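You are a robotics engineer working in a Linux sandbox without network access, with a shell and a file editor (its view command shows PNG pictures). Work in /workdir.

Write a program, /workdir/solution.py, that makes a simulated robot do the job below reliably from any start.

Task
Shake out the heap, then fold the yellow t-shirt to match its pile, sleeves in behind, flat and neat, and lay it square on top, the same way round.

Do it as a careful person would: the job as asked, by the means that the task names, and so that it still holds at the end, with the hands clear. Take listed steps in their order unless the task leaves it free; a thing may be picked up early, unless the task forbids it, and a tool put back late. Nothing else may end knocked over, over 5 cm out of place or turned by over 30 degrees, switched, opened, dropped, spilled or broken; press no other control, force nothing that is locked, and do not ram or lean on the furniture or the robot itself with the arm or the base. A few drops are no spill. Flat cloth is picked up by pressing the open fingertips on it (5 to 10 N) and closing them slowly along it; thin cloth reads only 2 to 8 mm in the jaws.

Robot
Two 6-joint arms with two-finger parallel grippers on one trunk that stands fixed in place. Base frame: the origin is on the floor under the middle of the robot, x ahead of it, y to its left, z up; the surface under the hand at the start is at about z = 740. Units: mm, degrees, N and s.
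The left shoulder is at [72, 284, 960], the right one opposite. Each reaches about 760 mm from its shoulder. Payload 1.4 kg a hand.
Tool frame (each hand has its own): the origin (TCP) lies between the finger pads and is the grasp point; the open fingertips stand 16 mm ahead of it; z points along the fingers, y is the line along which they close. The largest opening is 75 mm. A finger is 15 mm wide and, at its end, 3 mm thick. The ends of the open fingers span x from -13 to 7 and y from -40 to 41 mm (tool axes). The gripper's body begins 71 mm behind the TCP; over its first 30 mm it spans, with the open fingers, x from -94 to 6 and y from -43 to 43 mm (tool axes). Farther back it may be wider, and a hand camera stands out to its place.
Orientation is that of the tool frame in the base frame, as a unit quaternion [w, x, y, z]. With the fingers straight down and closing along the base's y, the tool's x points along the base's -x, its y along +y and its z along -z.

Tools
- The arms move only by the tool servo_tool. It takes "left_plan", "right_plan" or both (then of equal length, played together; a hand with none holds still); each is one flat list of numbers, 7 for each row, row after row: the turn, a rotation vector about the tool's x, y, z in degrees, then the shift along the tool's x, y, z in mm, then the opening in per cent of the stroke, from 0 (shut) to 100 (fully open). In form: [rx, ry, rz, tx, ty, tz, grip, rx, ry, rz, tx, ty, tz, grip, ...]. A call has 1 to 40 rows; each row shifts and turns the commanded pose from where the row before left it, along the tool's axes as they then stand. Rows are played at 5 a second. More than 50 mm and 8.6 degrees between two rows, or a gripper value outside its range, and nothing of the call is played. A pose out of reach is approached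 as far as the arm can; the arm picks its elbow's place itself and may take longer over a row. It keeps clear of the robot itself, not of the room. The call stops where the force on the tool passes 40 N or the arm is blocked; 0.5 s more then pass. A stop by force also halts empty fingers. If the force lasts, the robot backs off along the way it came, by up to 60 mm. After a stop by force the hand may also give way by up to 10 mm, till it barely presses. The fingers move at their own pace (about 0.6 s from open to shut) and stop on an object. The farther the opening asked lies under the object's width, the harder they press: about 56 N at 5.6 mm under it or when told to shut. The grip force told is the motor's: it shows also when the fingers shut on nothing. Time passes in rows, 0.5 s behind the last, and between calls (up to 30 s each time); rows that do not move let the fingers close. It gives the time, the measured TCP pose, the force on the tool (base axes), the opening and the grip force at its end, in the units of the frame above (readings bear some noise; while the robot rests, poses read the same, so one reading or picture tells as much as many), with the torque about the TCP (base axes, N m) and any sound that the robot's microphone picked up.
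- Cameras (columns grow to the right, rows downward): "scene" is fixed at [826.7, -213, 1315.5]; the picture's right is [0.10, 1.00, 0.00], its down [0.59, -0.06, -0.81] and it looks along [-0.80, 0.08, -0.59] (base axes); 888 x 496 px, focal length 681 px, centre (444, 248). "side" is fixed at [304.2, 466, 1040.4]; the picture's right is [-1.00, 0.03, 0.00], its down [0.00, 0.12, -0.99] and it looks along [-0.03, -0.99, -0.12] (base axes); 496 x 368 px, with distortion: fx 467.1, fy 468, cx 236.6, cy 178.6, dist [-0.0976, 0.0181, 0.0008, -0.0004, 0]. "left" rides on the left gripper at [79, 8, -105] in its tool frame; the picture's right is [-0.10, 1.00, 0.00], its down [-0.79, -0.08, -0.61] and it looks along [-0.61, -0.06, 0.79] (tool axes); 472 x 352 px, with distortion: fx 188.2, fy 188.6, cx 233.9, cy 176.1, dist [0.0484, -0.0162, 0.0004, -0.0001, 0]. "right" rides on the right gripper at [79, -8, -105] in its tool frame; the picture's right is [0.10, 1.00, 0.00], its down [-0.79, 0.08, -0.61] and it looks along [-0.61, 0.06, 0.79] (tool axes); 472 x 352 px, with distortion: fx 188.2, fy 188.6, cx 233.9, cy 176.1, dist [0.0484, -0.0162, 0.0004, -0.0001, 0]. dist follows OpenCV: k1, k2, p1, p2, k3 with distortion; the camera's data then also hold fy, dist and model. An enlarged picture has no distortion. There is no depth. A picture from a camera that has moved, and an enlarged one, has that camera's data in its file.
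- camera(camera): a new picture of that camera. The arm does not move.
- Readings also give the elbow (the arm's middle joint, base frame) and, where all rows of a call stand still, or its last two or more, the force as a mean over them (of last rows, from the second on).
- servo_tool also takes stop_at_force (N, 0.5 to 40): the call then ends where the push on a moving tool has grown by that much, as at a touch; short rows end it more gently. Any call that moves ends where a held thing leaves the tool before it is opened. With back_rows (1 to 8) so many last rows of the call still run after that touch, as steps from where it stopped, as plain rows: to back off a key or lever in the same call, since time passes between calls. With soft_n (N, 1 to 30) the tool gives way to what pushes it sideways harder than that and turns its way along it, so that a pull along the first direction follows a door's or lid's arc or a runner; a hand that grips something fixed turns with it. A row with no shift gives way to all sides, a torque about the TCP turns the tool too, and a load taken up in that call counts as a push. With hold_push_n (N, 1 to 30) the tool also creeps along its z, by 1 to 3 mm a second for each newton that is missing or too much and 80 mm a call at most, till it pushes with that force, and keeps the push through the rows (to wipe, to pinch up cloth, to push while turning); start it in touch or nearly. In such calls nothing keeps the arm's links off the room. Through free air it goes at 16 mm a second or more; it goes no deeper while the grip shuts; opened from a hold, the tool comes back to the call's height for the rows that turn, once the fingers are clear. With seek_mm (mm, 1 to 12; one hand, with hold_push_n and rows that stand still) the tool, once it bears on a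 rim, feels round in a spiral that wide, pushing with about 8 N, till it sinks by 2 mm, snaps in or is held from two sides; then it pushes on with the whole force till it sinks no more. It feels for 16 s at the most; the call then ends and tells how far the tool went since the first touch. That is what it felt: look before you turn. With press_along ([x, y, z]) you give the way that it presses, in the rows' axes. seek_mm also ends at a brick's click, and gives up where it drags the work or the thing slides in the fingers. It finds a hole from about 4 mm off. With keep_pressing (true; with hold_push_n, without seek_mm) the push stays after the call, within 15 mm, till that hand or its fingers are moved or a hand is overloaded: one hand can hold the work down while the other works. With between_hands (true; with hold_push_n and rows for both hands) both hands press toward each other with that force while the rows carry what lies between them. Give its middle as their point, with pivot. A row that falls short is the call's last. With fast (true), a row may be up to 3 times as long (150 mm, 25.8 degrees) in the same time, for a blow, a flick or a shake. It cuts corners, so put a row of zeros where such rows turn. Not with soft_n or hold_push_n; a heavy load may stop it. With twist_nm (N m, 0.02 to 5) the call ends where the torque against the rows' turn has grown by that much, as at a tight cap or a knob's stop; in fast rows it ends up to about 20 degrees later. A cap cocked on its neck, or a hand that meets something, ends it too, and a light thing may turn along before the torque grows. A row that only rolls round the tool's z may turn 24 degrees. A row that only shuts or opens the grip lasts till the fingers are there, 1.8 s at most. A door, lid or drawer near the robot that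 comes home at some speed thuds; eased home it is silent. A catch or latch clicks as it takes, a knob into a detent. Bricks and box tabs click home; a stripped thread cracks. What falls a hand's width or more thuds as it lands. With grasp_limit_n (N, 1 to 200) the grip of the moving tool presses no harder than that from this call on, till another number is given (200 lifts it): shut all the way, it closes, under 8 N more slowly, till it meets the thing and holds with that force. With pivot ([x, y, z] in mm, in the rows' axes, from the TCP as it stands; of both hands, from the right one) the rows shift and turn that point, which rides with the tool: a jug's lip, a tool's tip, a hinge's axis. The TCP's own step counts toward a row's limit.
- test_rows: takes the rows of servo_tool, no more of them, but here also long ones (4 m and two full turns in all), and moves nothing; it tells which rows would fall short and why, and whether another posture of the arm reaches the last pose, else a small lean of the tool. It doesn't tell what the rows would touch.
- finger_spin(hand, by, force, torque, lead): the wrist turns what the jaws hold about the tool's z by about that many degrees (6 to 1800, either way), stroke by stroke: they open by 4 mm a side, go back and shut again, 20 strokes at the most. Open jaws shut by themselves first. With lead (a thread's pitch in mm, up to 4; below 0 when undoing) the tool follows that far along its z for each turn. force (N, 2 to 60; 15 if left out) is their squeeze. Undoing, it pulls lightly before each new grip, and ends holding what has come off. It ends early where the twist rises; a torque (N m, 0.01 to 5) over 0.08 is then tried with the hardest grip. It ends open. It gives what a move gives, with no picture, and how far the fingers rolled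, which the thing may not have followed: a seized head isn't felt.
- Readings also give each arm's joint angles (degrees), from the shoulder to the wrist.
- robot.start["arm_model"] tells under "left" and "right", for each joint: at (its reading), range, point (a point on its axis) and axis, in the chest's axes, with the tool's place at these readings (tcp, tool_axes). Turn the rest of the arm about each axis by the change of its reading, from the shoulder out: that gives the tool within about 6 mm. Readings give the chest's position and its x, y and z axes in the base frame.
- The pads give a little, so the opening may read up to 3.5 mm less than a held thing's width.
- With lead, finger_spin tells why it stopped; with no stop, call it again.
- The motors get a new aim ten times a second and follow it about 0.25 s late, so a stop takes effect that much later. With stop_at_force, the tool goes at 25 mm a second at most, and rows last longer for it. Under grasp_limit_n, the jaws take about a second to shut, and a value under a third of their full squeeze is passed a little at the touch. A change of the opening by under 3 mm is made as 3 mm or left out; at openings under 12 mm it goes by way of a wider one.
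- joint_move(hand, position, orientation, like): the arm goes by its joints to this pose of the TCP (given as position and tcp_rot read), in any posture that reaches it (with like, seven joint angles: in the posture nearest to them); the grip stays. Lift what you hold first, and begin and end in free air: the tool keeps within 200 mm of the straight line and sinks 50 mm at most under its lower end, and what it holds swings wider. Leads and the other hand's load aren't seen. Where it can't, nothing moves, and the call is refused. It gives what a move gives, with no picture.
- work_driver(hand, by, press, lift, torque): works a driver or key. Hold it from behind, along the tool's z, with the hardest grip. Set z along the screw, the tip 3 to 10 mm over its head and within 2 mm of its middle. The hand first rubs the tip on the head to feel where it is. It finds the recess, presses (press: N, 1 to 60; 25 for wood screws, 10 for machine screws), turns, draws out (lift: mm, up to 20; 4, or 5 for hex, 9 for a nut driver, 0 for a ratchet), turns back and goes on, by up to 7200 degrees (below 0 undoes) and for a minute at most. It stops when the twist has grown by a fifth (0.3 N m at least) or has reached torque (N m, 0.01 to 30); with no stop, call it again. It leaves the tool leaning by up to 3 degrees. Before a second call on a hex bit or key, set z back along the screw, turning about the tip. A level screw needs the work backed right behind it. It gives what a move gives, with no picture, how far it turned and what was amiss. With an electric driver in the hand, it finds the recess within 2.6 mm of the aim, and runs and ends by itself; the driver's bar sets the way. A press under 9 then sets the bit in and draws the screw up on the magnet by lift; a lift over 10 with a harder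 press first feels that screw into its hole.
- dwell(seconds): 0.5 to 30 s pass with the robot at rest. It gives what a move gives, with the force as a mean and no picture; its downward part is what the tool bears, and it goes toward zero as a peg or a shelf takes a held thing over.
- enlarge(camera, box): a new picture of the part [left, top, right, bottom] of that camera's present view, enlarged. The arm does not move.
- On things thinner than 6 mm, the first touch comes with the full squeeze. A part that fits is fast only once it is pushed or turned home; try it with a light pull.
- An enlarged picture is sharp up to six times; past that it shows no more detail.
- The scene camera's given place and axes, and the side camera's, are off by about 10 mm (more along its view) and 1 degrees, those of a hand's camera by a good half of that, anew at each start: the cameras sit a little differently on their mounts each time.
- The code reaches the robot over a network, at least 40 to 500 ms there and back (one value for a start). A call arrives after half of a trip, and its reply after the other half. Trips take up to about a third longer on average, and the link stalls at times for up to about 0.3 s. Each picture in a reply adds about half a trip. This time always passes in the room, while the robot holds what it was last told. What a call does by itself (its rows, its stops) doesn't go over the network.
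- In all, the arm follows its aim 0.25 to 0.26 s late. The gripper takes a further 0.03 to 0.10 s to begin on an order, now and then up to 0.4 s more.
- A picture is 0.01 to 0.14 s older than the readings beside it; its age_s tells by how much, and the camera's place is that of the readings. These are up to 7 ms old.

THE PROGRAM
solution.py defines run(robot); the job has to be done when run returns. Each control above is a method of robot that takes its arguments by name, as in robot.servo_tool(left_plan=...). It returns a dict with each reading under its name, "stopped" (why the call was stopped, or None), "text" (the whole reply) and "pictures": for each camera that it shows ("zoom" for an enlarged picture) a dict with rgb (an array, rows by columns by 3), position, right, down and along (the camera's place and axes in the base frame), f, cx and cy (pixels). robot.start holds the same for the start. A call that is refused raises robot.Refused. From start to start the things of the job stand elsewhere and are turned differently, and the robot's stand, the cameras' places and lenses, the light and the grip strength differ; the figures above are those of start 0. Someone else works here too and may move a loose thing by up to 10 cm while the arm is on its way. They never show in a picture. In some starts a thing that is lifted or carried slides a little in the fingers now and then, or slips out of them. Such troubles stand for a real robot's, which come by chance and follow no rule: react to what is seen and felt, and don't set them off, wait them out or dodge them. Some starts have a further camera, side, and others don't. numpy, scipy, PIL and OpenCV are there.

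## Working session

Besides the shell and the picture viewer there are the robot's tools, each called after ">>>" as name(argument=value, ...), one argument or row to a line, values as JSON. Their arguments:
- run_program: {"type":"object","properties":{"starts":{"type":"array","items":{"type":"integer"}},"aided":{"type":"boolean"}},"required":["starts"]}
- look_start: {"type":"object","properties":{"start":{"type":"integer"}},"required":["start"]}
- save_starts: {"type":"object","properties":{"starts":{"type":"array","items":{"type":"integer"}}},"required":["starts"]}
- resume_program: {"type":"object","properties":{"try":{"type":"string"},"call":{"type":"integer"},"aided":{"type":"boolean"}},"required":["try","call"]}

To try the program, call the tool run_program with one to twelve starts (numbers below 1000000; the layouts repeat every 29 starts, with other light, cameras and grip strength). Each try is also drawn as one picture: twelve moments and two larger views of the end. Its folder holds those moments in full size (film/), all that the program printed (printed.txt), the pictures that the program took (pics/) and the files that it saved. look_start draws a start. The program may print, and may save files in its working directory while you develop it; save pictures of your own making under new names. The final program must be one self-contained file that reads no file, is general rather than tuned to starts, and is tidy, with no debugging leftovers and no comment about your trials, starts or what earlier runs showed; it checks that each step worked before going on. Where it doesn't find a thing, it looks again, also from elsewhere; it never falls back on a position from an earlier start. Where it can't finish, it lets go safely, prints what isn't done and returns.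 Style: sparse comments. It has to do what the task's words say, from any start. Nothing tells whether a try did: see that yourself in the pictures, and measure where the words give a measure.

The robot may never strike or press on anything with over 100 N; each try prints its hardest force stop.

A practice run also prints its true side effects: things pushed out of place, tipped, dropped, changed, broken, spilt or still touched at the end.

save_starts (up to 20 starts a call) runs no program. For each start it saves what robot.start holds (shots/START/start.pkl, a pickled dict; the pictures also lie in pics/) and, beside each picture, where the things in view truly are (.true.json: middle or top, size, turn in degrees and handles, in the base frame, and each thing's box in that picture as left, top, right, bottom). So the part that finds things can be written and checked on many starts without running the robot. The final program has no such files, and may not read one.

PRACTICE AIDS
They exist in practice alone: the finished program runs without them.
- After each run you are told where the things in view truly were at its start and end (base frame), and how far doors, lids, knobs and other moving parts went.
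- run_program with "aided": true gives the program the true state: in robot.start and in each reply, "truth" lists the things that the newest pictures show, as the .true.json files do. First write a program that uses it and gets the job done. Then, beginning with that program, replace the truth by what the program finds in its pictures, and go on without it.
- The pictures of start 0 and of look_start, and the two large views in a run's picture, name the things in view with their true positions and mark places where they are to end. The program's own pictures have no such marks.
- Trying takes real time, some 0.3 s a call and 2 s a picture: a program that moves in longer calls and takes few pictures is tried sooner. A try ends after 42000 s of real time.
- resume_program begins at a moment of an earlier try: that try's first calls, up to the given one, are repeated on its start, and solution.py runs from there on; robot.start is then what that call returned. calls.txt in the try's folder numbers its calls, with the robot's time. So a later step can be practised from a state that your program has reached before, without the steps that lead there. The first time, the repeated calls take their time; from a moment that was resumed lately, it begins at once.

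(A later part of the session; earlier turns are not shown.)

```bash
cd /workdir/dev; ls; wc -l p_*.py; cat e33.py
```

```text
M10.pkl
M13.pkl
M19.pkl
M21.pkl
M27.pkl
M28.pkl
MM10.pkl
MM13.pkl
MM19.pkl
MM21.pkl
MM27.pkl
MM28.pkl
X10.pkl
X19.pkl
X21.pkl
ba.py
ba2.py
dv.py
e1.py
e10.py
e11.py
e12.py
e14.py
e15.py
e16.py
e17.py
e2.py
e21.py
e22.py
e23.py
e24.py
e25.py
e26.py
e28.py
e29.py
e3.py
e31.py
e32.py
e33.py
e4.py
e5.py
fake.py
fakeviews.json
kin.py
ld.py
lib0.py
mcache.pkl
mk.py
mo.py
newcal.pkl
old
p_geo.py
p_job.py
p_rig.py
p_see.py
pics.py
piles.pkl
probe.pkl
sh.py
t.py
t_bench.py
t_cal.py
t_cal2.py
t_col.py
t_fit.py
t_gap.py
t_guard.py
t_lay.py
t_meas.py
t_newcal.py
t_pile.py
t_seg.py
t_tri.py
t_tri2.py
t_tri3.py
t_tri4.py
t_view.py
two.py
vis.py
  281 p_geo.py
  356 p_job.py
  171 p_rig.py
  229 p_see.py
 1037 total


def run(robot):
    g, _ = begin(robot)
    peek(g, "flat", g.middle)
    shape = fit_shirt(g.mask, None)
    far = np.sign(shape.across @ g.into)
    g.fold_side(shape, far)
    g.fold_side(shape, -far)
    peek(g, "strip", g.middle, -170, 120)
    strip = Box(g.mask, -shape.down)
    say(uv(strip.middle), strip.size, heading(strip.collar))
    g.fold_in_half(strip)
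    peek(g, "half", strip.middle - 100 * strip.collar, -100, 100)
```

```bash
cd /workdir/dev; cat p_job.py
```

```text
# ---------------------------------------------------------------- handling cloth

def tool_axes(closing, tilt=(0.0, 0.0)):
    """Fingers down and closing along a heading, then tilted by a horizontal vector of degrees."""
    return turned(np.r_[-left_of(tilt), 0]) @ rot(UP, closing - 90) @ rot(Y, 180)


Grip = namedtuple("Grip", "xy normal tolerance turn", defaults=(30.0, 0.0))


class Hands(Rig):
    shift = {}

    def pinch_axes(self, hand, grip, beside):
        """Tool axes with both fingertips level, closing along the grip's normal or near it, with room to turn."""
        off, flip, tilt = (a.ravel() for a in np.meshgrid(np.arange(-90, 90, 7.5), (0, 180), np.arange(-64, 65, 4.0)))
        R = rot(UP, heading(grip.normal) + off + flip - 90) @ rot(Y, 180 - tilt)
        p = at(grip.xy) + np.outer(7.5 * np.abs(np.sin(np.radians(tilt))), UP)
        roll = inverse(hand, p, R)[0][5]
        good = reachable(hand, p, R, self.front) & (slack(hand, p - 20 * UP, R) > 3) & (slack(hand, p + 50 * UP, R) > 3) & (abs(roll) < 103)
        cost = (off / grip.tolerance) ** 2 + (tilt / 35) ** 2 + (roll / 200) ** 2 + (np.maximum(abs(roll - grip.turn) - 105, 0) / 30) ** 2
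        cost += (np.maximum(BEAM + 70 - (p + R @ BULK[0])[:, 0], 0) / 30) ** 2
        for k in sorted(np.nonzero(good)[0], key=cost.__getitem__):
            if not beside or gap({**beside, hand: (p[k], R[k])}) > CLEARANCE + 12:
                return p[k], R[k]
        raise OutOfReach("the cloth lies out of reach")

    def bite(self, p, R, normal, layered):
        """The pose, the opening and the shift to where the fingertips meet. One of them stays, so that no cloth is dragged."""
        way = R[:2, 1] * np.sign(R[:2, 1] @ normal + 1e-6)
        if not layered:
            return p, R, 30.0, -way * 13 * min(1.0, 2 * way @ normal)
        steps = np.arange(0, 56, 2.0)
        rims = [steps[np.r_[sample(grown(self.mask, 4), p[:2] + side * np.outer(steps[:-1], way)) < 0.5, True].argmax()] for side in (1, -1)]
        if sum(rims) <= 60:
            return p + np.r_[way * (rims[0] - rims[1]) / 2, 0], R, sum(rims) + 10, np.zeros(2)
        way, outer, inner = way * np.sign(rims[1] - rims[0] + 1), min(*rims, 32) + 6, 10
        return p + np.r_[way * (outer - inner) / 2, 3], rot(np.r_[left_of(way), 0], 11) @ R, outer + inner, -way * (outer + inner - 5) / 2

    def approach(self, poses, grips, above):
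        paths = {}
        for h, (p, stance) in poses.items():
            now = self.target(h)[0]
            paths[h] = [(np.r_[now[:2], max(now[2], p[2] + 90)], None, None), (p + 90 * UP, stance, grips[h]), (p + above * UP, None, None)]
        self.go(speed=75, turn=16, **paths)

    def aim(self, hand, p, height):
        """The command that brings the hovering hand over p, by its own camera and its tracking error."""
        shift, agreement = misplacement(self.view(hand), self.colour, self.mask, p[:2], height)
        lag, self.shift[hand] = self.position(hand) - self.target(hand)[0], shift
        self.note("aim", hand, shift, agreement, lag)
        if agreement < 0.6:
            raise Failed("the cloth is not where it was seen")
        return p + np.r_[shift - lag[:2], 0]

    def pressing(self, hand, p, depth):
        """The command that presses at p; a stretched arm would slide outward."""
        out = (p - BASE[hand])[:2]
        return p - depth * np.r_[unit(out) * np.interp(np.linalg.norm(out), [480, 700], [0, 0.5]), 1]

    def press(self, points, depth):
        for _ in range(4):
            self.go(speed=18, **{h: [(self.pressing(h, p, depth[h]), None, None)] for h, p in points.items()})
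            short = [h for h in points if self.position(h)[2] - self.target(h)[0][2] < 11]
            if not short:
                return
            depth.update({h: depth[h] + 8 for h in short})

    def pinch(self, layered=False, **grips):
        """Takes the cloth, with the outer fingertip beyond its edge if layered. Tells whether all hands took hold."""
        poses, width, meet = {}, {}, {}
        for h, grip in grips.items():
            p, R, opening, meet[h] = self.bite(*self.pinch_axes(h, grip, poses), unit(grip.normal), layered)
            poses[h], width[h] = (p, R), opening / 0.75
            self.note("bite", h, p, opening, meet[h])
        self.approach({h: (p, stance_of(h, p, R)) for h, (p, R) in poses.items()}, width, 34 if layered else 28)
        points = {h: self.aim(h, p, 8 if layered else 3) for h, (p, _) in poses.items()}
        depth = {h: np.interp(np.linalg.norm((p - BASE[h])[:2]), [350, 700], [9, 24]) + 3 * layered for h, p in points.items()}
        self.press(points, depth)
        self.note("pressed", *points)
        steps = ((0.35, 0), (0.7, 2), (1, 0), (1, 3))
        self.go(**{h: [(self.pressing(h, p + np.r_[meet[h], 0] * k, depth[h] + sink), None, width[h] * max(0, 1 - 1.2 * k)) for k, sink in steps]
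                   + [(p + np.r_[meet[h], 12], None, 0)] for h, p in points.items()})
        self.note("pinched", *points)
        return self.holding(*points)

    def holding(self, *hands):
        return all(self.opening(h) > 0.6 for h in hands)

    def tilted(self, hand, p, tilt, turn=0.0):
        """The stance at p that keeps the present closing heading, turned, and tilts the fingers."""
        return stance_of(hand, p, tool_axes(self.closing(hand) + turn, tilt))

    def let_go(self, width=36, **away):
        """Opens a little and draws the fingers off, each hand its given way, and up."""
        steps = ((2, 0, 0.6), (4, 1, 1), (12, 6, 1), (24, 22, 1), (36, 70, 1))
        self.go(**{h: [(self.target(h)[0] + np.r_[way * a, b], None, width * c) for a, b, c in steps] for h, way in away.items()})

    def closing(self, hand):
        R = axes_of(hand, *self.target(hand))
        upright = turned(np.degrees(np.arccos(-R[2, 2])) * unit(np.cross(R[:, 2], -UP))) @ R
        return heading(upright[:2, 1])

    def upright(self, hand, p, closing):
        """A stance with the fingers down; the left hand leans away from the right arm when it comes near."""
        stance = stance_of(hand, p, tool_axes(closing))
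        if hand == "right":
            return stance
        return 30, np.interp(p[:2] @ self.along, [-40, 100], [-25, 0]), np.clip(stance[2], -30, 20)

    def take_line(self):
        """Notes how far apart the hands hold the cloth and how they stand to the line between them."""
        line = (self.position("right") - self.position("left"))[:2]
        self.apart = np.linalg.norm(line)
        self.twist = {h: self.closing(h) - heading(line) for h in BASE}

    def line(self, left, back, height):
        """Both hands holding the cloth square to back, the left one over left."""
        across = -left_of(back)
        points = {"left": at(left, height), "right": at(left + across * self.apart, height)}
        return {h: (p, self.upright(h, p, heading(across) + self.twist[h]), None) for h, p in points.items()}

    def both(self, rows):
        return {h: [row[h] for row in rows] for h in BASE}

    def span(self):
        return np.linalg.norm(self.position("left") - self.position("right"))

    def stretch(self, middle, back, height, step):
        """Draws the hands apart until the cloth holds them back."""
        while self.apart < 520:
            self.apart += step
            self.go(**self.both([self.line(middle + left_of(back) * self.apart / 2, back, height)]))
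            deficit = np.linalg.norm(self.target("left")[0] - self.target("right")[0]) - self.span()
            self.note("stretch", self.apart, self.span())
            if deficit > 16 or not self.holding(*BASE):
                break
        self.apart = self.span() + 2

    def lane(self, inset, back):
        """Where the middle of the held edge comes to lie: as far from the pile as the arms and the clutter allow."""
        for u in range(-140, 80, 15):
            middle = self.along * u + self.into * (self.edge + inset)
            left = middle + left_of(back) * self.apart / 2
            room = np.linspace(middle + left_of(back) * 150, middle - left_of(back) * 230, 40) - back * 45
            rows = [self.line(left + back * 200, back, 170), self.line(left + back * 40, back, 30), self.line(left, back, 5)]
            if not sample(self.clutter, room).any() and np.allclose(within_reach("left", *rows[-1]["left"][:2], self.front)[0], at(left, 5)):
                if self.possible(**self.both(rows)):
                    return middle
        raise Failed("there is no room to lay the shirt out")

    def shake_and_lay(self, inset, angle, step):
        """Lifts what both hands hold, stretches and shakes it, and draws it out over the table."""
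        back, drop = toward(heading(self.along) - angle), HEM[1]
        self.take_line()
        now = {h: self.target(h)[0] for h in BASE}
        over = self.along * 230 + self.into * (self.edge + inset + 20)
        shift = np.r_[(over - (now["left"] + now["right"])[:2] / 2) * 0.3, 140]
        row = lambda middle, height: self.line(middle + left_of(back) * self.apart / 2, back, height)
        self.go(speed=55, **self.both([{h: (now[h] + shift, None, None) for h in BASE}, row(over, drop + 40)]))
        self.stretch(over, back, drop + 40, step)
        self.note("hung", *BASE)
        if not self.holding(*BASE):
            raise Failed("the shirt slipped out of the fingers")
        self.go(speed=140, turn=20, **self.both([row(over, drop + 120), row(over, drop + 25)] * 2 + [row(over, drop + 50)]))
        end = self.lane(inset, back)
        drop = np.interp(self.apart, [300, 400], [drop, drop - 70])
        start = end + back * (drop + 65)
        self.note("lane", end, self.apart)
        self.go(speed=25, **self.both([row(start, drop + 50)]))
        self.go(speed=42, **self.both([row(start - back * 12, drop - 50), row(end + back * drop * 0.6, drop * 0.42),
                                       row(end + back * 50, 28), row(end, 6)]))
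        self.note("laid", *BASE)
        held = self.holding(*BASE)
        self.let_go(left=left_of(back), right=-back * 0.5)
        self.clear_left()
        return held

    def clear_left(self):
        p = self.target("left")[0]
        self.go(speed=90, turn=18, left=[(0.5 * (p + PARKED["left"]) + 30 * UP, (25, 0, 0), None), (PARKED["left"], (10, 0, 0), 100)])

    def survey(self, xy, near=-190, far=170):
        """Views from above of the table around xy."""
        head, radius = radial("right", xy), np.linalg.norm(xy - BASE["right"][:2])
        radii = np.clip(np.linspace(radius + near + 30, radius + far - 110, 3 if far - near > 300 else 2), 220, 500)
        now = self.target("right")[0]
        if now[2] < TABLE + 100:
            self.go(right=[(now + 90 * UP, None, None)])
        return [self.look("right", polar("right", head, r, 1000), (0, 0, 0)) for r in radii]

    def fold(self, xy, normal, origin, inward):
        """Turns the edge at xy, whose outward normal is given, over the line through origin."""
        turn = wrap(heading(normal - 2 * (normal @ inward) * inward) - heading(normal), 180)
        turn = np.clip(turn, -60, 60) * (abs(turn) < 75)
        if not self.pinch(right=Grip(xy, normal, 30, turn)):
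            return False
        start = self.position("right")[:2]
        half = (origin + self.shift["right"] - start) @ inward - 3
        points = [at(start + inward * half * (1 - np.cos(a)), 13 + max(0, 0.62 * half - 10) * np.sin(a)) for a in np.radians([50, 90, 130, 160, 180])]
        self.go(speed=35, turn=14, right=[(p, self.tilted("right", p, -inward * 40 * k, turn * k), None) for p, k in zip(points, (0.2, 0.5, 0.8, 1, 1))])
        held = self.holding("right")
        self.note("folded", "right")
        self.let_go(right=inward)
        return held

    def fold_side(self, shape, sign):
        local = shape.local(self.cloth) * [sign, 1]
        for zone, corner, normal in ((local[:, 1] > 300, (0.75, 0.66), (1, 0.1)), (local[:, 1] < 215, (0.85, 0.53), (0.85, 0.53))):
            corner, normal = np.array([corner, normal]) * [sign, 1] @ [shape.across, shape.down]
            part = self.cloth[zone & (local[:, 0] > 95)]
            if len(part) > 50:
                xy = extreme(part, corner, 26)
                self.note("fold", xy, shape.local(xy))
                self.fold(xy, unit(normal), shape.place((sign * 87, 0)), -sign * shape.across)

    def fold_in_half(self, strip):
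        """Turns the collar end of the strip over onto its hem end."""
        down, far = -strip.collar, strip.across * np.sign(strip.across @ self.into)
        out = {"left": -far, "right": far}
        if not self.pinch(True, **{h: Grip(extreme(self.cloth, out[h] - down, 26), 0.3 * out[h] - down) for h in BASE}):
            return False
        first = {h: self.position(h)[:2] for h in BASE}
        tips = {h: [extreme(self.cloth, out[h] + side * down, 26) + self.shift[h] for side in (-1, 1)] for h in BASE}
        aside = np.mean([(hem - shoulder) @ far for shoulder, hem in tips.values()])
        way = {h: down * ((shoulder + hem - 2 * first[h]) @ down + 4) + far * aside + out[h] * 3 for h, (shoulder, hem) in tips.items()}
        rows = []
        for a in np.radians([35, 65, 95, 125, 150, 168, 180]):
            points = {h: at(first[h] + way[h] * (1 - np.cos(a)) / 2, 18 + (0.37 * way[h] @ down - 18) * np.sin(a)) for h in BASE}
            rows.append({h: (p, self.upright(h, p, self.closing(h)), None) for h, p in points.items()})
        self.go(speed=36, **self.both(rows))
        self.note("halved", *BASE)
        held = self.holding(*BASE)
        self.let_go(**{h: unit(down + 0.6 * out[h]) for h in BASE})
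        self.clear_left()
        return held

    def lift_onto(self, pack, pile, level):
        """Draws the folded shirt up onto the pile beside it by the two corners of its nearer side."""
        ahead, out = pack.across, {"left": -pack.collar, "right": pack.collar}
        if not self.pinch(True, **{h: Grip(extreme(self.cloth, out[h] + ahead, 27), ahead + 0.3 * out[h]) for h in BASE}):
            return False
        local = {h: np.array([pack.across, pack.collar]) @ (self.position(h)[:2] - self.shift[h] - pack.middle) + [0, side]
                 for h, side in zip(BASE, (-2, 2))}
        rows = []
        for k, height in ((0.06, level * 0.8), (0.2, level + 24), (0.55, level + 20), (0.9, level + 14), (1, level + 6)):
            points = {h: at(pack.between(pile, k).place(*local[h]) + self.shift[h], height) for h in BASE}
            rows.append({h: (p, self.upright(h, p, self.closing(h) + k * pack.turn_to(pile)), None) for h, p in points.items()})
        self.go(speed=20, **self.both(rows))
        self.note("drawn", *BASE)
        held = self.holding(*BASE)
        self.let_go(**{h: unit(pile.across + 0.6 * out[h]) for h in BASE})
        self.clear_left()
        return held

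    def slide(self, start, goal, turn, height=4.0):
        """Presses the open fingertips on the cloth and slides it over the table, turning it."""
        roll = turn - wrap(radial("right", goal) - radial("right", start))
        points = [(at(start + (goal - start) * k, height), (0, 0, roll * (0.5 - k))) for k in np.linspace(0, 1, 5)]
        self.approach({"right": points[0]}, {"right": 100}, 30)
        lag = np.r_[(self.position("right") - self.target("right")[0])[:2], 0]
        depth = {"right": 17.0}
        self.press({"right": points[0][0] - lag}, depth)
        self.note("pressed", "right")
        self.go(speed=24, turn=8, right=[(p - depth["right"] * UP, stance, None) for p, stance in points[1:]])
        lag = np.r_[(self.position("right") - self.target("right")[0])[:2], 0]
        self.go(right=[(self.target("right")[0] - lag, None, None)])
        self.note("slid", "right")
        self.go(right=[(at(goal, height + 15), None, None), (at(goal, height + 90), None, None)])

    def inspect(self, xy):
        """Two views of a small thing, from its left and from its right."""
        distance = np.linalg.norm(xy - BASE["right"][:2])
        radius, spread = np.clip(distance - 70, 240, 510), np.degrees(85 / distance)
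        lean = np.interp(distance, [580, 760], [0, 22])
        self.rise("right")
        return [self.look("right", polar("right", radial("right", xy) + side * spread, radius, 1000), (lean, 0, 0)) for side in (-1, 1)]

    def rise(self, hand):
        now = self.target(hand)[0]
        if now[2] < TABLE + 110:
            self.go(**{hand: [(at(now, 150), None, None)]})

    def draw_pile(self, pile, goal):
        """Draws the pile by the side of one fingertip, set down where the pile will swing round to goal as it trails."""
        lever, turn = 50.0, pile.turn_to(goal)
        bearings = np.arange(0, 360, 3.0)
        starts, ends = pile.middle + lever * toward(bearings).T, goal.middle + lever * toward(bearings + turn).T
        before = np.radians(wrap(bearings - heading((ends - starts).T)))
        after = 2 * np.arctan(np.tan(before / 2) * np.exp(-np.linalg.norm(ends - starts, axis=1) * lever / (72 ** 2 + lever ** 2)))
        cost = abs(np.degrees(after - before) - turn) + 4 * abs(before) + np.maximum(np.linalg.norm(starts - BASE["right"][:2], axis=1) - 722, 0)
        start, end = at(starts[cost.argmin()], self.level), at(ends[cost.argmin()], self.level)
        self.rise("right")
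        self.go(right=[(start + 80 * UP, (58, 0, 90), 0), (start + 16 * UP, None, None)])
        depth = {"right": 20.0}
        self.press({"right": start}, depth)
        self.note("on pile", "right")
        self.go(speed=16, right=[(self.pressing("right", end + np.r_[unit((end - start)[:2]) * 5, 0], depth["right"]), None, None)])
        self.note("drawn", "right")
        self.go(right=[(end + 12 * UP, None, None), (end + 110 * UP, (30, 0, 45), 100)])

    def push_pile(self, pile, goal):
        """Pushes the pile to goal along the table, its corner between the open fingertips."""
        way = goal.middle - pile.middle
        corner = min(np.array([(1, 1), (1, -1), (-1, 1), (-1, -1)]), key=lambda c: pile.place(*c) @ toward(radial("right", pile.middle)))

        def pose(box, short, height):
            diagonal = heading(box.middle - box.place(*corner))
            skew = wrap(radial("right", box.middle) - diagonal)
            skew = np.clip(skew - np.clip(skew, -18, 18), -25, 25)
            p = at(box.place(*corner * box.size / 2) + 32 * toward(diagonal - skew) - short * toward(diagonal), height)
            lean = np.interp(np.linalg.norm((p - BASE["right"])[:2]), [450, 680], [30, 50])
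            return p, stance_of("right", p, tool_axes(diagonal + skew + 90, toward(diagonal + skew) * lean)), 100

        self.rise("right")
        self.go(right=[pose(pile, 50, 120), pose(pile, 34, 30)])
        self.go(speed=16, right=[pose(pile, 32, 0)])
        self.note("behind", "right")
        self.go(speed=14, turn=5, right=[pose(pile, 0, 2)] + [pose(pile.between(goal, k), -4, 2) for k in (0.33, 0.67, 1)])
        self.note("pushed", "right")
        self.go(right=[pose(goal, 35, 14), pose(goal, 70, 60), pose(goal, 90, 150)])

    def learn_bench(self, views):
        self.colour = table_colour(views)
        top = TopView(views, self.colour)
        self.front = front_edge(pieces(grown(grown(top.surely_table, -4), 4))[0])
        self.into, self.along, self.edge = self.front[:2], left_of(self.front[:2]), self.front[2]
        raised = TopView(views, self.colour, 30)
        boxes = [(Box(m, self.into), m) for m in pieces(raised.cloth, 12000) if (raised.yellow & m).sum() > 0.7 * m.sum()]
        if len(boxes) < 2:
            raise Failed("the heap and the pile were not both found")
        self.pile, pile = max(boxes, key=lambda b: b[0].fill + (raised.blue & b[1]).sum() * 1e-3)
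        self.level = 41.0
        heap = next(m for _, m in boxes if m is not pile)
        self.middle = GRID[heap].mean(0)
        self.clutter = grown(grown(~top.table & (top.quality > 0.2) & (GRID @ self.into > self.edge + 50) & ~grown(heap, 45), -6), 6)

    def see_shirt(self, views):
        self.top = TopView(views, self.colour, 4)
        found = pieces(self.top.cloth & ~grown(self.clutter, 10), 8000)
        if not found:
            raise Failed("the shirt is not to be seen")
        self.mask = min(found, key=lambda m: np.linalg.norm(GRID[m] - self.middle, axis=1).min())
        self.middle = GRID[self.mask].mean(0)
        self.cloth = GRID[self.mask & (GRID @ self.into > self.edge + 6)]

    def corner(self, direction):
        return extreme(self.cloth, direction)

    def pinch_both(self, left, right, outward):
        return self.pinch(left=Grip(left, toward(radial("left", left) + 90), 25), right=Grip(right, outward, 45, -40))

    def note(self, *what):
        pass
```

>>> resume_program(
  try="024_start3",
  call=95,
  aided=true,
)

```text
start 3: the program crashed; ended at 161 s after 37 calls; force stops 0; side effects: none; picture: runs/033_start3/film.png
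truly, at the start (base frame, mm): yellow t-shirt middle [398.0, -245.0, 773.0], its own corners (two of the hem, then the upper outer ends) [[473.0, -299.0, 750.0], [434.0, -225.0, 741.0], [389.0, -142.0, 745.0], [367.0, -335.0, 741.0]], the middle of its top edge [311.0, -214.0, 745.0], 21% lying open; steel pot middle [198.0, -467.0, 768.0], turned 135.0 degrees; door middle [475.0, 546.0, 999.0], turned to 0.0 degrees (shut 0.0, open 100.0); brass sieve middle [136.0, -508.0, 764.0], turned 135.0 degrees; door lever middle [679.0, 342.0, 1021.0], turned to -0.0 degrees (shut 0.0, open 40.0); splash ring middle [98.0, -567.0, 747.0], turned 135.0 degrees; washer lid middle [19.0, -589.0, 750.0], turned 135.0 degrees; wooden caddy middle [251.0, -675.0, 756.0], turned -135.0 degrees
truly, at the end (base frame, mm): yellow t-shirt middle [447.0, -333.0, 749.0], its own corners (two of the hem, then the upper outer ends) [[347.0, -538.0, 742.0], [268.0, -370.0, 760.0], [503.0, -272.0, 778.0], [517.0, -299.0, 766.0]], the middle of its top edge [595.0, -231.0, 742.0], 58% lying open; door middle [475.0, 546.0, 999.0], turned to 0.0 degrees (shut 0.0, open 100.0); door lever middle [679.0, 342.0, 1021.0], turned to -0.0 degrees (shut 0.0, open 40.0); steel pot middle [198.0, -467.0, 768.0], turned 135.0 degrees
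truly, parts that move: door turns from 0 (shut) to 100 (open) degrees: 0 at the start, 0 to 0 on the way, 0 at the end; door lever turns from 0 (shut) to 40 (open) degrees: -0 at the start, -0 to -0 on the way, -0 at the end
Traceback (most recent call last):
  File "solution.py", line 1243, in run
    g.fold_in_half(strip)
    ~~~~~~~~~~~~~~^^^^^^^
  File "solution.py", line 904, in fold_in_half
    if not self.pinch(True, **{h: Grip(extreme(self.cloth, out[h] - down, 26), 0.3 * out[h] - down) for h in BASE}):
           ~~~~~~~~~~^^^^^^^^^^^^^^^^^^^^^^^^^^^^^^^^^^^^^^^^^^^^^^^^^^^^^^^^^^^^^^^^^^^^^^^^^^^^^^^^^^^^^^^^^^^^^^
  File "solution.py", line 756, in pinch
    p, R, opening, meet[h] = self.bite(*self.pinch_axes(h, grip, poses), unit(grip.normal), layered)
                                        ~~~~~~~~~~~~~~~^^^^^^^^^^^^^^^^
  File "solution.py", line 709, in pinch_axes
    raise OutOfReach("the cloth lies out of reach")
<run_path>.OutOfReach: the cloth lies out of reach
```

```bash
cd /workdir/dev; cat p_rig.py p_see.py
```

```text
# ---------------------------------------------------------------- moving

BULK = np.array([[82.0, 0, -121], [9, -30, -87], [9, 30, -87], [-80, -30, -90], [-80, 30, -90]])
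LEANS = np.array([1.5 * k * sign for k in range(70) for sign in (1, -1)])
CLEARANCE, BEAM = 125.0, 175.0


def reachable(hand, p, R, front=None):
    """Whether the arm takes these poses with its camera and body clear of the table and of the beam that bears the arms."""
    parts = np.asarray(p)[..., None, :] + BULK @ np.swapaxes(R, -1, -2)
    clear = parts[..., 2] > min(TABLE, np.min(p[..., 2])) + 18
    if front is not None:
        clear |= parts[..., :2] @ front[:2] < front[2] - 35
    clear &= (parts[..., 0] > BEAM) | (parts[..., 2] > 930)
    return (slack(hand, p, R) >= 3) & clear.all(-1)


def within_reach(hand, p, stance, front=None):
    """The nearest pose that the arm reaches: first by leaning the tool, then by falling short."""
    p = np.array(p, float)
    side, roll = np.clip(stance[1:], [-75, -108], [75, 108])
    leans = np.clip(stance[0] + LEANS, -50, 100)
    for _ in range(80):
        good = reachable(hand, p, axes_of(hand, p, (leans, side, roll)), front)
        if good.any():
            return p, np.array([leans[good.argmax()], side, roll])
        out = p - BASE[hand]
        p = p - 4 * unit(out) * np.sign(np.linalg.norm(out) - 400)
    raise Failed("a pose lies out of reach")


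def skeleton(hand, p, R):
    q = inverse(hand, p, R)[0]
    M = rot(UP, q[0])
    joints = [BASE[hand] - 70 * UP, BASE[hand] + 20 * M[:, 0]]
    for angle, link in zip(q[1:4], LINKS):
        M = M @ rot(Y, angle)
        joints.append(joints[-1] + M @ link)
    joints = np.array(joints + [p + R @ part for part in ([-41, 0, -106], [3, 0, -46], [-41, 0, -106], [58, 0, -121])])
    return np.linspace(joints[:-1], joints[1:], 8).reshape(-1, 3)


def gap(poses):
    left, right = (skeleton(h, *poses[h]) for h in BASE)
    return np.linalg.norm(left[:, None] - right, axis=2).min()


def polar(hand, head, radius, z):
    return np.r_[BASE[hand][:2] + radius * toward(head), z]


class Rig:
    def __init__(self, robot):
        self.robot, self.last = robot, robot.start
        self.cal = {h: Calibration(h) for h in BASE}
        self.front = None
        self.command = {h: self.reading(h) for h in BASE}
        self.grip = {h: min(100.0, robot.start[h + "_opening"] / 0.75) for h in BASE}

    def reading(self, hand):
        w, x, y, z = self.last[hand + "_tcp_rot"]
        R = Rotation.from_quat([x, y, z, w]).as_matrix()
        return self.last[hand + "_position"] + R @ TCP_TO_TIP, R

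    def position(self, hand):
        return self.cal[hand].true_pose(*self.reading(hand))[0]

    def target(self, hand):
        p, R = self.cal[hand].true_pose(*self.command[hand])
        return p, stance_of(hand, p, R)

    def force(self, hand):
        return np.array(self.last[hand + "_ft_force"], float)

    def opening(self, hand):
        return self.last[hand + "_opening"]

    def plan(self, paths, speed, turn):
        """Poses row by row. A path's points are (position, stance, grip); None keeps the one before."""
        now = {h: np.r_[(*self.target(h), self.grip[h])] for h in paths}
        rows = {h: [] for h in paths}
        for points in zip(*paths.values()):
            ends = {}
            for h, (p, stance, grip, *_) in zip(paths, points):
                p, stance = within_reach(h, now[h][:3] if p is None else p, now[h][3:6] if stance is None else stance, self.front)
                ends[h] = np.r_[p, stance, now[h][6] if grip is None else grip]
            count = max([1, *points[0][3:]] + [np.linalg.norm((ends[h] - now[h])[:3]) / speed for h in paths]
                        + [(np.linalg.norm((ends[h] - now[h])[3:6])) / turn for h in paths])
            for h in paths:
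                for k in np.linspace(0, 1, int(np.ceil(count - 0.05)) + 1)[1:]:
                    state = now[h] + k * (ends[h] - now[h])
                    p, stance = within_reach(h, state[:3], state[3:6], self.front)
                    rows[h].append((*self.cal[h].read_pose(p, axes_of(h, p, stance)), state[6]))
            now = ends
        return rows

    def rows(self, paths, speed, turn):
        """The servo rows of each hand, and the commanded pose after each row."""
        rows, poses = {h: [] for h in paths}, {h: [self.command[h]] for h in paths}
        for step in zip(*self.plan(paths, speed, turn).values()):
            now = {**self.command, **{h: pose[:2] for h, pose in zip(paths, step)}}
            if gap(now) < min(CLEARANCE, gap(self.command) - 5):
                raise Stopped("the arms would come too close")
            turns = {h: rotvec(poses[h][-1][1].T @ now[h][1]) for h in paths}
            shifts = {h: now[h][0] - poses[h][-1][0] for h in paths}
            parts = 1 + int(max(max(np.linalg.norm(turns[h]) / 25, np.linalg.norm(shifts[h]) / 140) for h in paths))
            for h, (_, _, grip) in zip(paths, step):
                for _ in range(parts):
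                    p, R = poses[h][-1]
                    spin, shift = turns[h] / parts, shifts[h] / parts
                    rows[h].append([*spin, *(R.T @ shift + TCP_TO_TIP - turned(spin) @ TCP_TO_TIP), grip])
                    poses[h].append((p + shift, R @ turned(spin)))
        return rows, poses

    def possible(self, **paths):
        try:
            rows, _ = self.rows(paths, 110.0, 24.0)
            reply = self.robot.test_rows(**{h + "_plan": np.ravel(r[:40]).tolist() for h, r in rows.items()})
        except (Failed, self.robot.Refused):
            return False
        return "fall short" not in reply["text"]

    def go(self, speed=60.0, turn=12.0, **paths):
        """Moves one or both hands; raises Stopped if the motion is cut short."""
        rows, poses = self.rows(paths, speed, turn)
        for first in range(0, len(next(iter(rows.values()))), 40):
            part = {h: np.array(r[first:first + 40]) for h, r in rows.items()}
            every = np.vstack(list(part.values()))
            fast = np.linalg.norm(every[:, :3], axis=1).max() > 8.5 or np.linalg.norm(every[:, 3:6], axis=1).max() > 49
            self.last = self.robot.servo_tool(fast=bool(fast), **{h + "_plan": r.ravel().tolist() for h, r in part.items()})
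            short = re.search(r"out of reach, approached as far as the arm can: row (\d+)", self.last["text"])
            for h, r in part.items():
                done = min(int(short.group(1)), len(r)) if short else len(r)
                self.command[h], self.grip[h] = poses[h][first + done], r[done - 1, 6]
                if self.last["stopped"]:
                    self.command[h] = self.reading(h)
                    self.grip[h] = 0.0 if self.opening(h) < 12 else min(100.0, self.opening(h) / 0.75)
            if short or self.last["stopped"]:
                raise Stopped(self.last["stopped"] or "a pose was out of reach")

    def view(self, hand):
        return self.cal[hand].correct(View(self.robot.camera(camera=hand)["pictures"][hand], hand))

    def look(self, hand, p, stance):
        self.go(**{hand: [(p, stance, 100), (None, None, None)]})
        return self.view(hand)

    def park(self, hand):
        self.go(**{hand: [(PARKED[hand], (10, 0, 0), 100)]})

    def calibrate(self):
        self.park("left")
        views = [self.look("right", polar("right", *pose[:3]), pose[3:]) for pose in SURVEY["right"]]
        self.park("right")
        views += [self.look("left", polar("left", *pose[:3]), pose[3:]) for pose in SURVEY["left"]]
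        self.park("left")
        self.fit = calibrate(self.cal, views)
        return views


PARKED = {"left": np.array([330.0, 200.0, 985.0]), "right": np.array([280.0, -400.0, 995.0])}
# heading, radius, height; lean, side lean, roll
SURVEY = {
    "right": [(-30, 230, 985, 0, 0, 0), (-25, 330, 995, 5, 15, -50), (-22, 465, 955, 10, 20, -95), (-8, 545, 935, 25, 0, -60),
              (5, 570, 965, 35, -15, 0), (22, 485, 985, 22, -15, 50), (25, 365, 995, 10, -25, 95), (10, 265, 1025, 10, 0, 45),
              (0, 310, 1125, 32, 0, 0), (15, 175, 965, 15, 20, -20), (-15, 205, 925, 10, -20, 25), (0, 325, 925, -15, 0, 0)],
    "left": [(-45, 385, 985, 15, 0, 0), (-42, 525, 965, 25, -20, 60), (-48, 590, 965, 35, -10, 100), (-55, 610, 950, 40, 10, 10),
             (-62, 550, 975, 28, 20, -50), (-62, 445, 1035, 25, 10, -95), (-55, 410, 1115, 38, -15, -20), (-52, 485, 895, 15, 0, 25)],
}


# ---------------------------------------------------------------- seeing

CELL = 2.0
ORIGIN = np.array([-40.0, -880.0])
GRID = ORIGIN + CELL * np.stack(np.meshgrid(np.arange(540), np.arange(560), indexing="ij"), -1)


def chroma(rgb):
    logs = np.log(cv2.GaussianBlur(rgb.astype(np.float32), (0, 0), 0.8) + 4)
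    return logs[..., :2] - logs[..., 1:]


def table_colour(views):
    tints = np.vstack([chroma(v.rgb)[v.clear][::7] for v in views])
    tints = tints[tints[:, 0] < -0.12]
    colour = np.median(tints, axis=0)
    for _ in range(3):
        colour = tints[np.linalg.norm(tints - colour, axis=1) < 0.06].mean(0)
    return colour


def classes(view, colour):
    """Per pixel, from 0 to 1: yellow cloth, bare table, red print, blue print."""
    a, b = np.moveaxis(chroma(view.rgb) - colour, -1, 0)
    soft = lambda x: np.clip(0.5 + x / 0.08, 0, 1)
    yellow = soft(np.minimum.reduce([a - 0.19, b - 0.05, 0.32 + 0.6 * b - a]))
    table = soft(np.minimum(0.15 - a, b + 0.12))
    return np.dstack([yellow, table, soft(a - 0.62 - 0.7 * np.maximum(b, 0)), soft(np.minimum(-0.27 - b, 0.45 - a))]).astype(np.float32)


def disc(mm):
    size = 2 * int(mm / CELL) + 1
    return cv2.getStructuringElement(cv2.MORPH_ELLIPSE, (size, size))


def grown(mask, mm):
    return (cv2.dilate if mm > 0 else cv2.erode)(mask.astype(np.uint8), disc(abs(mm))) > 0


def pieces(mask, least=1500.0):
    labels, count = ndimage.label(mask)
    areas = np.bincount(labels.ravel())[1:] * CELL ** 2
    return [labels == k + 1 for k in np.argsort(-areas) if areas[k] >= least]


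def sample(field, points):
    cells = np.moveaxis((np.asarray(points, float) - ORIGIN) / CELL, -1, 0)
    return ndimage.map_coordinates(field.astype(np.float32), cells.reshape(2, -1), order=1, mode="nearest").reshape(cells.shape[1:])


def outline(mask):
    contours, _ = cv2.findContours(mask.astype(np.uint8), cv2.RETR_EXTERNAL, cv2.CHAIN_APPROX_NONE)
    return ORIGIN + CELL * max(contours, key=len)[:, 0, ::-1]


def inside(polygon):
    cells = ((np.asarray(polygon) - ORIGIN) / CELL)[:, ::-1]
    return cv2.fillPoly(np.zeros(GRID.shape[:2], np.uint8), [np.round(cells * 8).astype(np.int32)], 1, shift=3) > 0


class TopView:
    """The views drawn onto a level plane. Cloth is what no good view sees as bare table."""

    def __init__(self, views, colour, height=3.0):
        plane = np.dstack([GRID, np.full(GRID.shape[:2], TABLE + height)]).astype(np.float32)
        layers, steep = [], []
        for v in views:
            u, w = np.moveaxis(v.project(plane).astype(np.float32), -1, 0)
            layers.append(cv2.remap(np.dstack([classes(v, colour), v.rgb]), u, w, cv2.INTER_LINEAR))
            ray = plane - v.p
            span = np.linalg.norm(ray, axis=-1)
            steep.append(cv2.remap(v.clear.astype(np.uint8), u, w, cv2.INTER_NEAREST) * (ray[..., 2] / span) ** 2 * 400 / span)
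        layers, steep = np.array(layers), np.array(steep, np.float32)
        weight = (steep / (steep.max(0) + 1e-6)) ** 8
        blend = np.einsum("vij,vijc->ijc", weight, layers) / (weight.sum(0)[..., None] + 1e-6)
        self.quality = steep.max(0)
        self.rgb = blend[..., 4:]
        good = steep > 0.3 * self.quality
        self.table = np.max(layers[..., 1] * good, axis=0) > 0.5
        self.surely_table = np.sum((layers[..., 1] > 0.5) * good, axis=0) > 0.8 * good.sum(0)
        self.yellow, self.red, self.blue = (blend[..., k] > 0.5 for k in (0, 2, 3))
        body = grown(grown((self.yellow | self.blue | self.red) & ~self.table, -3), 3)
        self.cloth = ndimage.binary_fill_holes(grown(grown(body, 6), -6)) & ~self.table


def misplacement(view, colour, mask, xy, height=3.0):
    """How far the mapped cloth near xy lies from where a close view shows it, and how well the two then agree."""
    reach, search = 28, 11
    i, j = np.round((xy - ORIGIN) / CELL).astype(int)
    patch = ORIGIN + CELL * (np.stack(np.mgrid[-reach:reach + 1, -reach:reach + 1], -1) + [i, j])
    u, w = np.moveaxis(view.project(np.dstack([patch, np.full(patch.shape[:2], TABLE + height)])).astype(np.float32), -1, 0)
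    kinds = classes(view, colour)
    lit = view.rgb.max(2) > 0.25 * np.percentile(view.rgb, 90)
    seen = cv2.remap((kinds[..., 0] - kinds[..., 1]) * lit, u, w, cv2.INTER_LINEAR)
    size = reach + search
    mapped = np.pad(mask, size)[i:i + 2 * size + 1, j:j + 2 * size + 1].astype(np.float32) * 2 - 1
    score = cv2.matchTemplate(mapped, seen, cv2.TM_CCORR) / (np.abs(seen).sum() + 50)
    shifts = -CELL * np.stack(np.mgrid[-search:search + 1, -search:search + 1], -1)
    best = np.unravel_index(np.argmax(score - (shifts ** 2).sum(-1) * 1e-4), score.shape)
    return shifts[best], score[best]


def extreme(points, direction, depth=23.0):
    """The middle of the cloth that lies farthest along a direction."""
    reach = points @ unit(direction)
    tip = points[reach.argmax()]
    return points[(reach > reach.max() - depth) & (np.linalg.norm(points - tip, axis=1) < 100)].mean(0)


def distances(mask):
    """Signed distance to the mask's edge, positive outside."""
    inner, outer = (cv2.distanceTransform(m.astype(np.uint8), cv2.DIST_L2, 5) for m in (mask, ~mask))
    return CELL * np.where(mask, 0.5 - inner, outer - 0.5)


# Half the outline of a flat t-shirt: across from its middle, and down from beside the neck.
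HALF = np.array([(0, 15), (30, 12), (48, 0), (125, 38), (230, 100), (174, 168), (141, 152), (140, 390), (0, 390)], float)
EDGES = ("neck", "neck", "shoulder", "sleeve", "sleeve", "sleeve", "side", "hem")
HEM, PRINT = HALF[7], np.array([0.0, 80.0])
TRACE = [(name, sign, p * [sign, 1]) for sign in (1, -1) for name, a, b in zip(EDGES, HALF, HALF[1:])
         for p in np.linspace(a, b, int(np.linalg.norm(b - a) / 12) + 1, endpoint=False)]
PART, SIDE, POINTS = (np.array(column) for column in zip(*TRACE))


class Shape:
    """A flat t-shirt's place on the table."""

    def __init__(self, neck, down):
        self.neck, self.down, self.across = np.asarray(neck, float), unit(down), left_of(unit(down))

    def place(self, points):
        return self.neck + np.asarray(points, float) @ [self.across, self.down]

    def local(self, points):
        return (points - self.neck) @ np.transpose([self.across, self.down])

    def area(self):
        return inside(self.place(np.vstack([HALF, HALF[::-1] * [-1, 1]])))


def fit_shirt(mask, flower):
    """The flat t-shirt whose outline follows the mask best, with the misfit at each point of that outline."""
    field, middle = distances(mask), np.array([0.0, 190.0])
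    weight = np.where(PART == "sleeve", 0.5, 1.0)
    centres = GRID[mask].mean(0) + np.mgrid[-72:73:12, -72:73:12].reshape(2, -1).T

    def cost(centres, angle, limit):
        shape = Shape((0, 0), toward(angle))
        off = np.abs(sample(field, centres[:, None] + shape.place(POINTS - middle)))
        total = np.minimum(off, limit) @ weight / weight.sum()
        if flower is not None:
            total += 0.15 * np.linalg.norm(centres + shape.place(PRINT - middle) - flower, axis=1)
        return total

    coarse = np.array([cost(centres, angle, 30) for angle in range(0, 360, 6)])
    starts = np.argsort(coarse.min(1))[:6]
    best = min((minimize(lambda x: cost(x[None, :2], x[2], 20)[0], x, method="Nelder-Mead",
                         options=dict(initial_simplex=x + np.vstack([np.zeros(3), np.diag([6, 6, 3])]), xatol=0.3, fatol=0.02))
                for x in (np.r_[centres[coarse[k].argmin()], 6.0 * k] for k in starts)), key=lambda r: r.fun)
    shape = Shape(best.x[:2] - toward(best.x[2]) * middle[1], toward(best.x[2]))
    shape.off, shape.cost = sample(field, shape.place(POINTS)), best.fun
    return shape


def front_edge(surface):
    """The table's edge that faces the robot, as a unit normal into the table and its distance."""
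    rim = outline(surface)
    best = 0
    for angle in np.arange(-80, 80, 0.5):
        into = toward(angle)
        facing = rim[(sample(surface, rim + 25 * into) > 0.5) & (sample(surface, rim - 25 * into) < 0.5)]
        counts = np.convolve(np.histogram(facing @ into, np.arange(150, 600, 2))[0], np.ones(4), "same")
        if counts.max() > best:
            best, points = counts.max(), facing[np.abs(facing @ into - 150 - 2 * counts.argmax()) < 6]
    normal = np.linalg.svd(points - points.mean(0), full_matrices=False)[2][1]
    normal *= np.sign(normal @ points[0])
    return np.r_[normal, np.mean(points @ normal)]


class Box:
    """A folded shirt's outline: its middle, the way its collar points, its width and its length."""

    def __init__(self, mask, collar):
        rim = outline(mask)
        angle = cv2.minAreaRect(rim.astype(np.float32))[2]
        self.collar = toward(heading(collar) + wrap(angle - heading(collar), 90))
        self.across = left_of(self.collar)
        low, high = np.percentile(rim @ np.transpose([self.across, self.collar]), [6, 94], axis=0)
        self.middle = (low + high) / 2 @ [self.across, self.collar]
        self.size = high - low
        self.fill = mask.sum() * CELL ** 2 / np.prod(self.size)

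    def place(self, across, along):
        return self.middle + across * self.across + along * self.collar

    def moved(self, middle, turn):
        box = copy.copy(self)
        box.middle, box.collar = middle, toward(heading(self.collar) + turn)
        box.across = left_of(box.collar)
        return box

    def turn_to(self, other):
        return wrap(heading(other.collar) - heading(self.collar))

    def between(self, other, k):
        return self.moved(self.middle + k * (other.middle - self.middle), k * self.turn_to(other))


def nearest(masks, xy):
    if not masks:
        raise Failed("no yellow cloth is to be seen")
    return min(masks, key=lambda m: np.linalg.norm(GRID[m].mean(0) - xy))


def measure(views, colour, near, height, collar=None):
    """The outline of a flat stack of cloth: what covers both the table and the plane of its top."""
    low, top = TopView(views, colour, 0.2 * height), TopView(views, colour, 0.8 * height)
    mask = nearest(pieces(grown(grown(low.cloth & top.cloth, -8), 8), 12000), near)
    red, blue = (GRID[layer & mask] for layer in (top.red, top.blue))
    if collar is None:
        if min(len(red), len(blue)) < 30:
            raise Failed("the print on the pile is not to be seen")
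        collar = left_of(np.linalg.svd(blue - blue.mean(0), full_matrices=False)[2][0])
        collar *= np.sign(collar @ (red.mean(0) - blue.mean(0)))
    box = Box(mask, collar)
    box.mask, box.flower = mask, red.mean(0) if len(red) >= 30 else None
    return box
```

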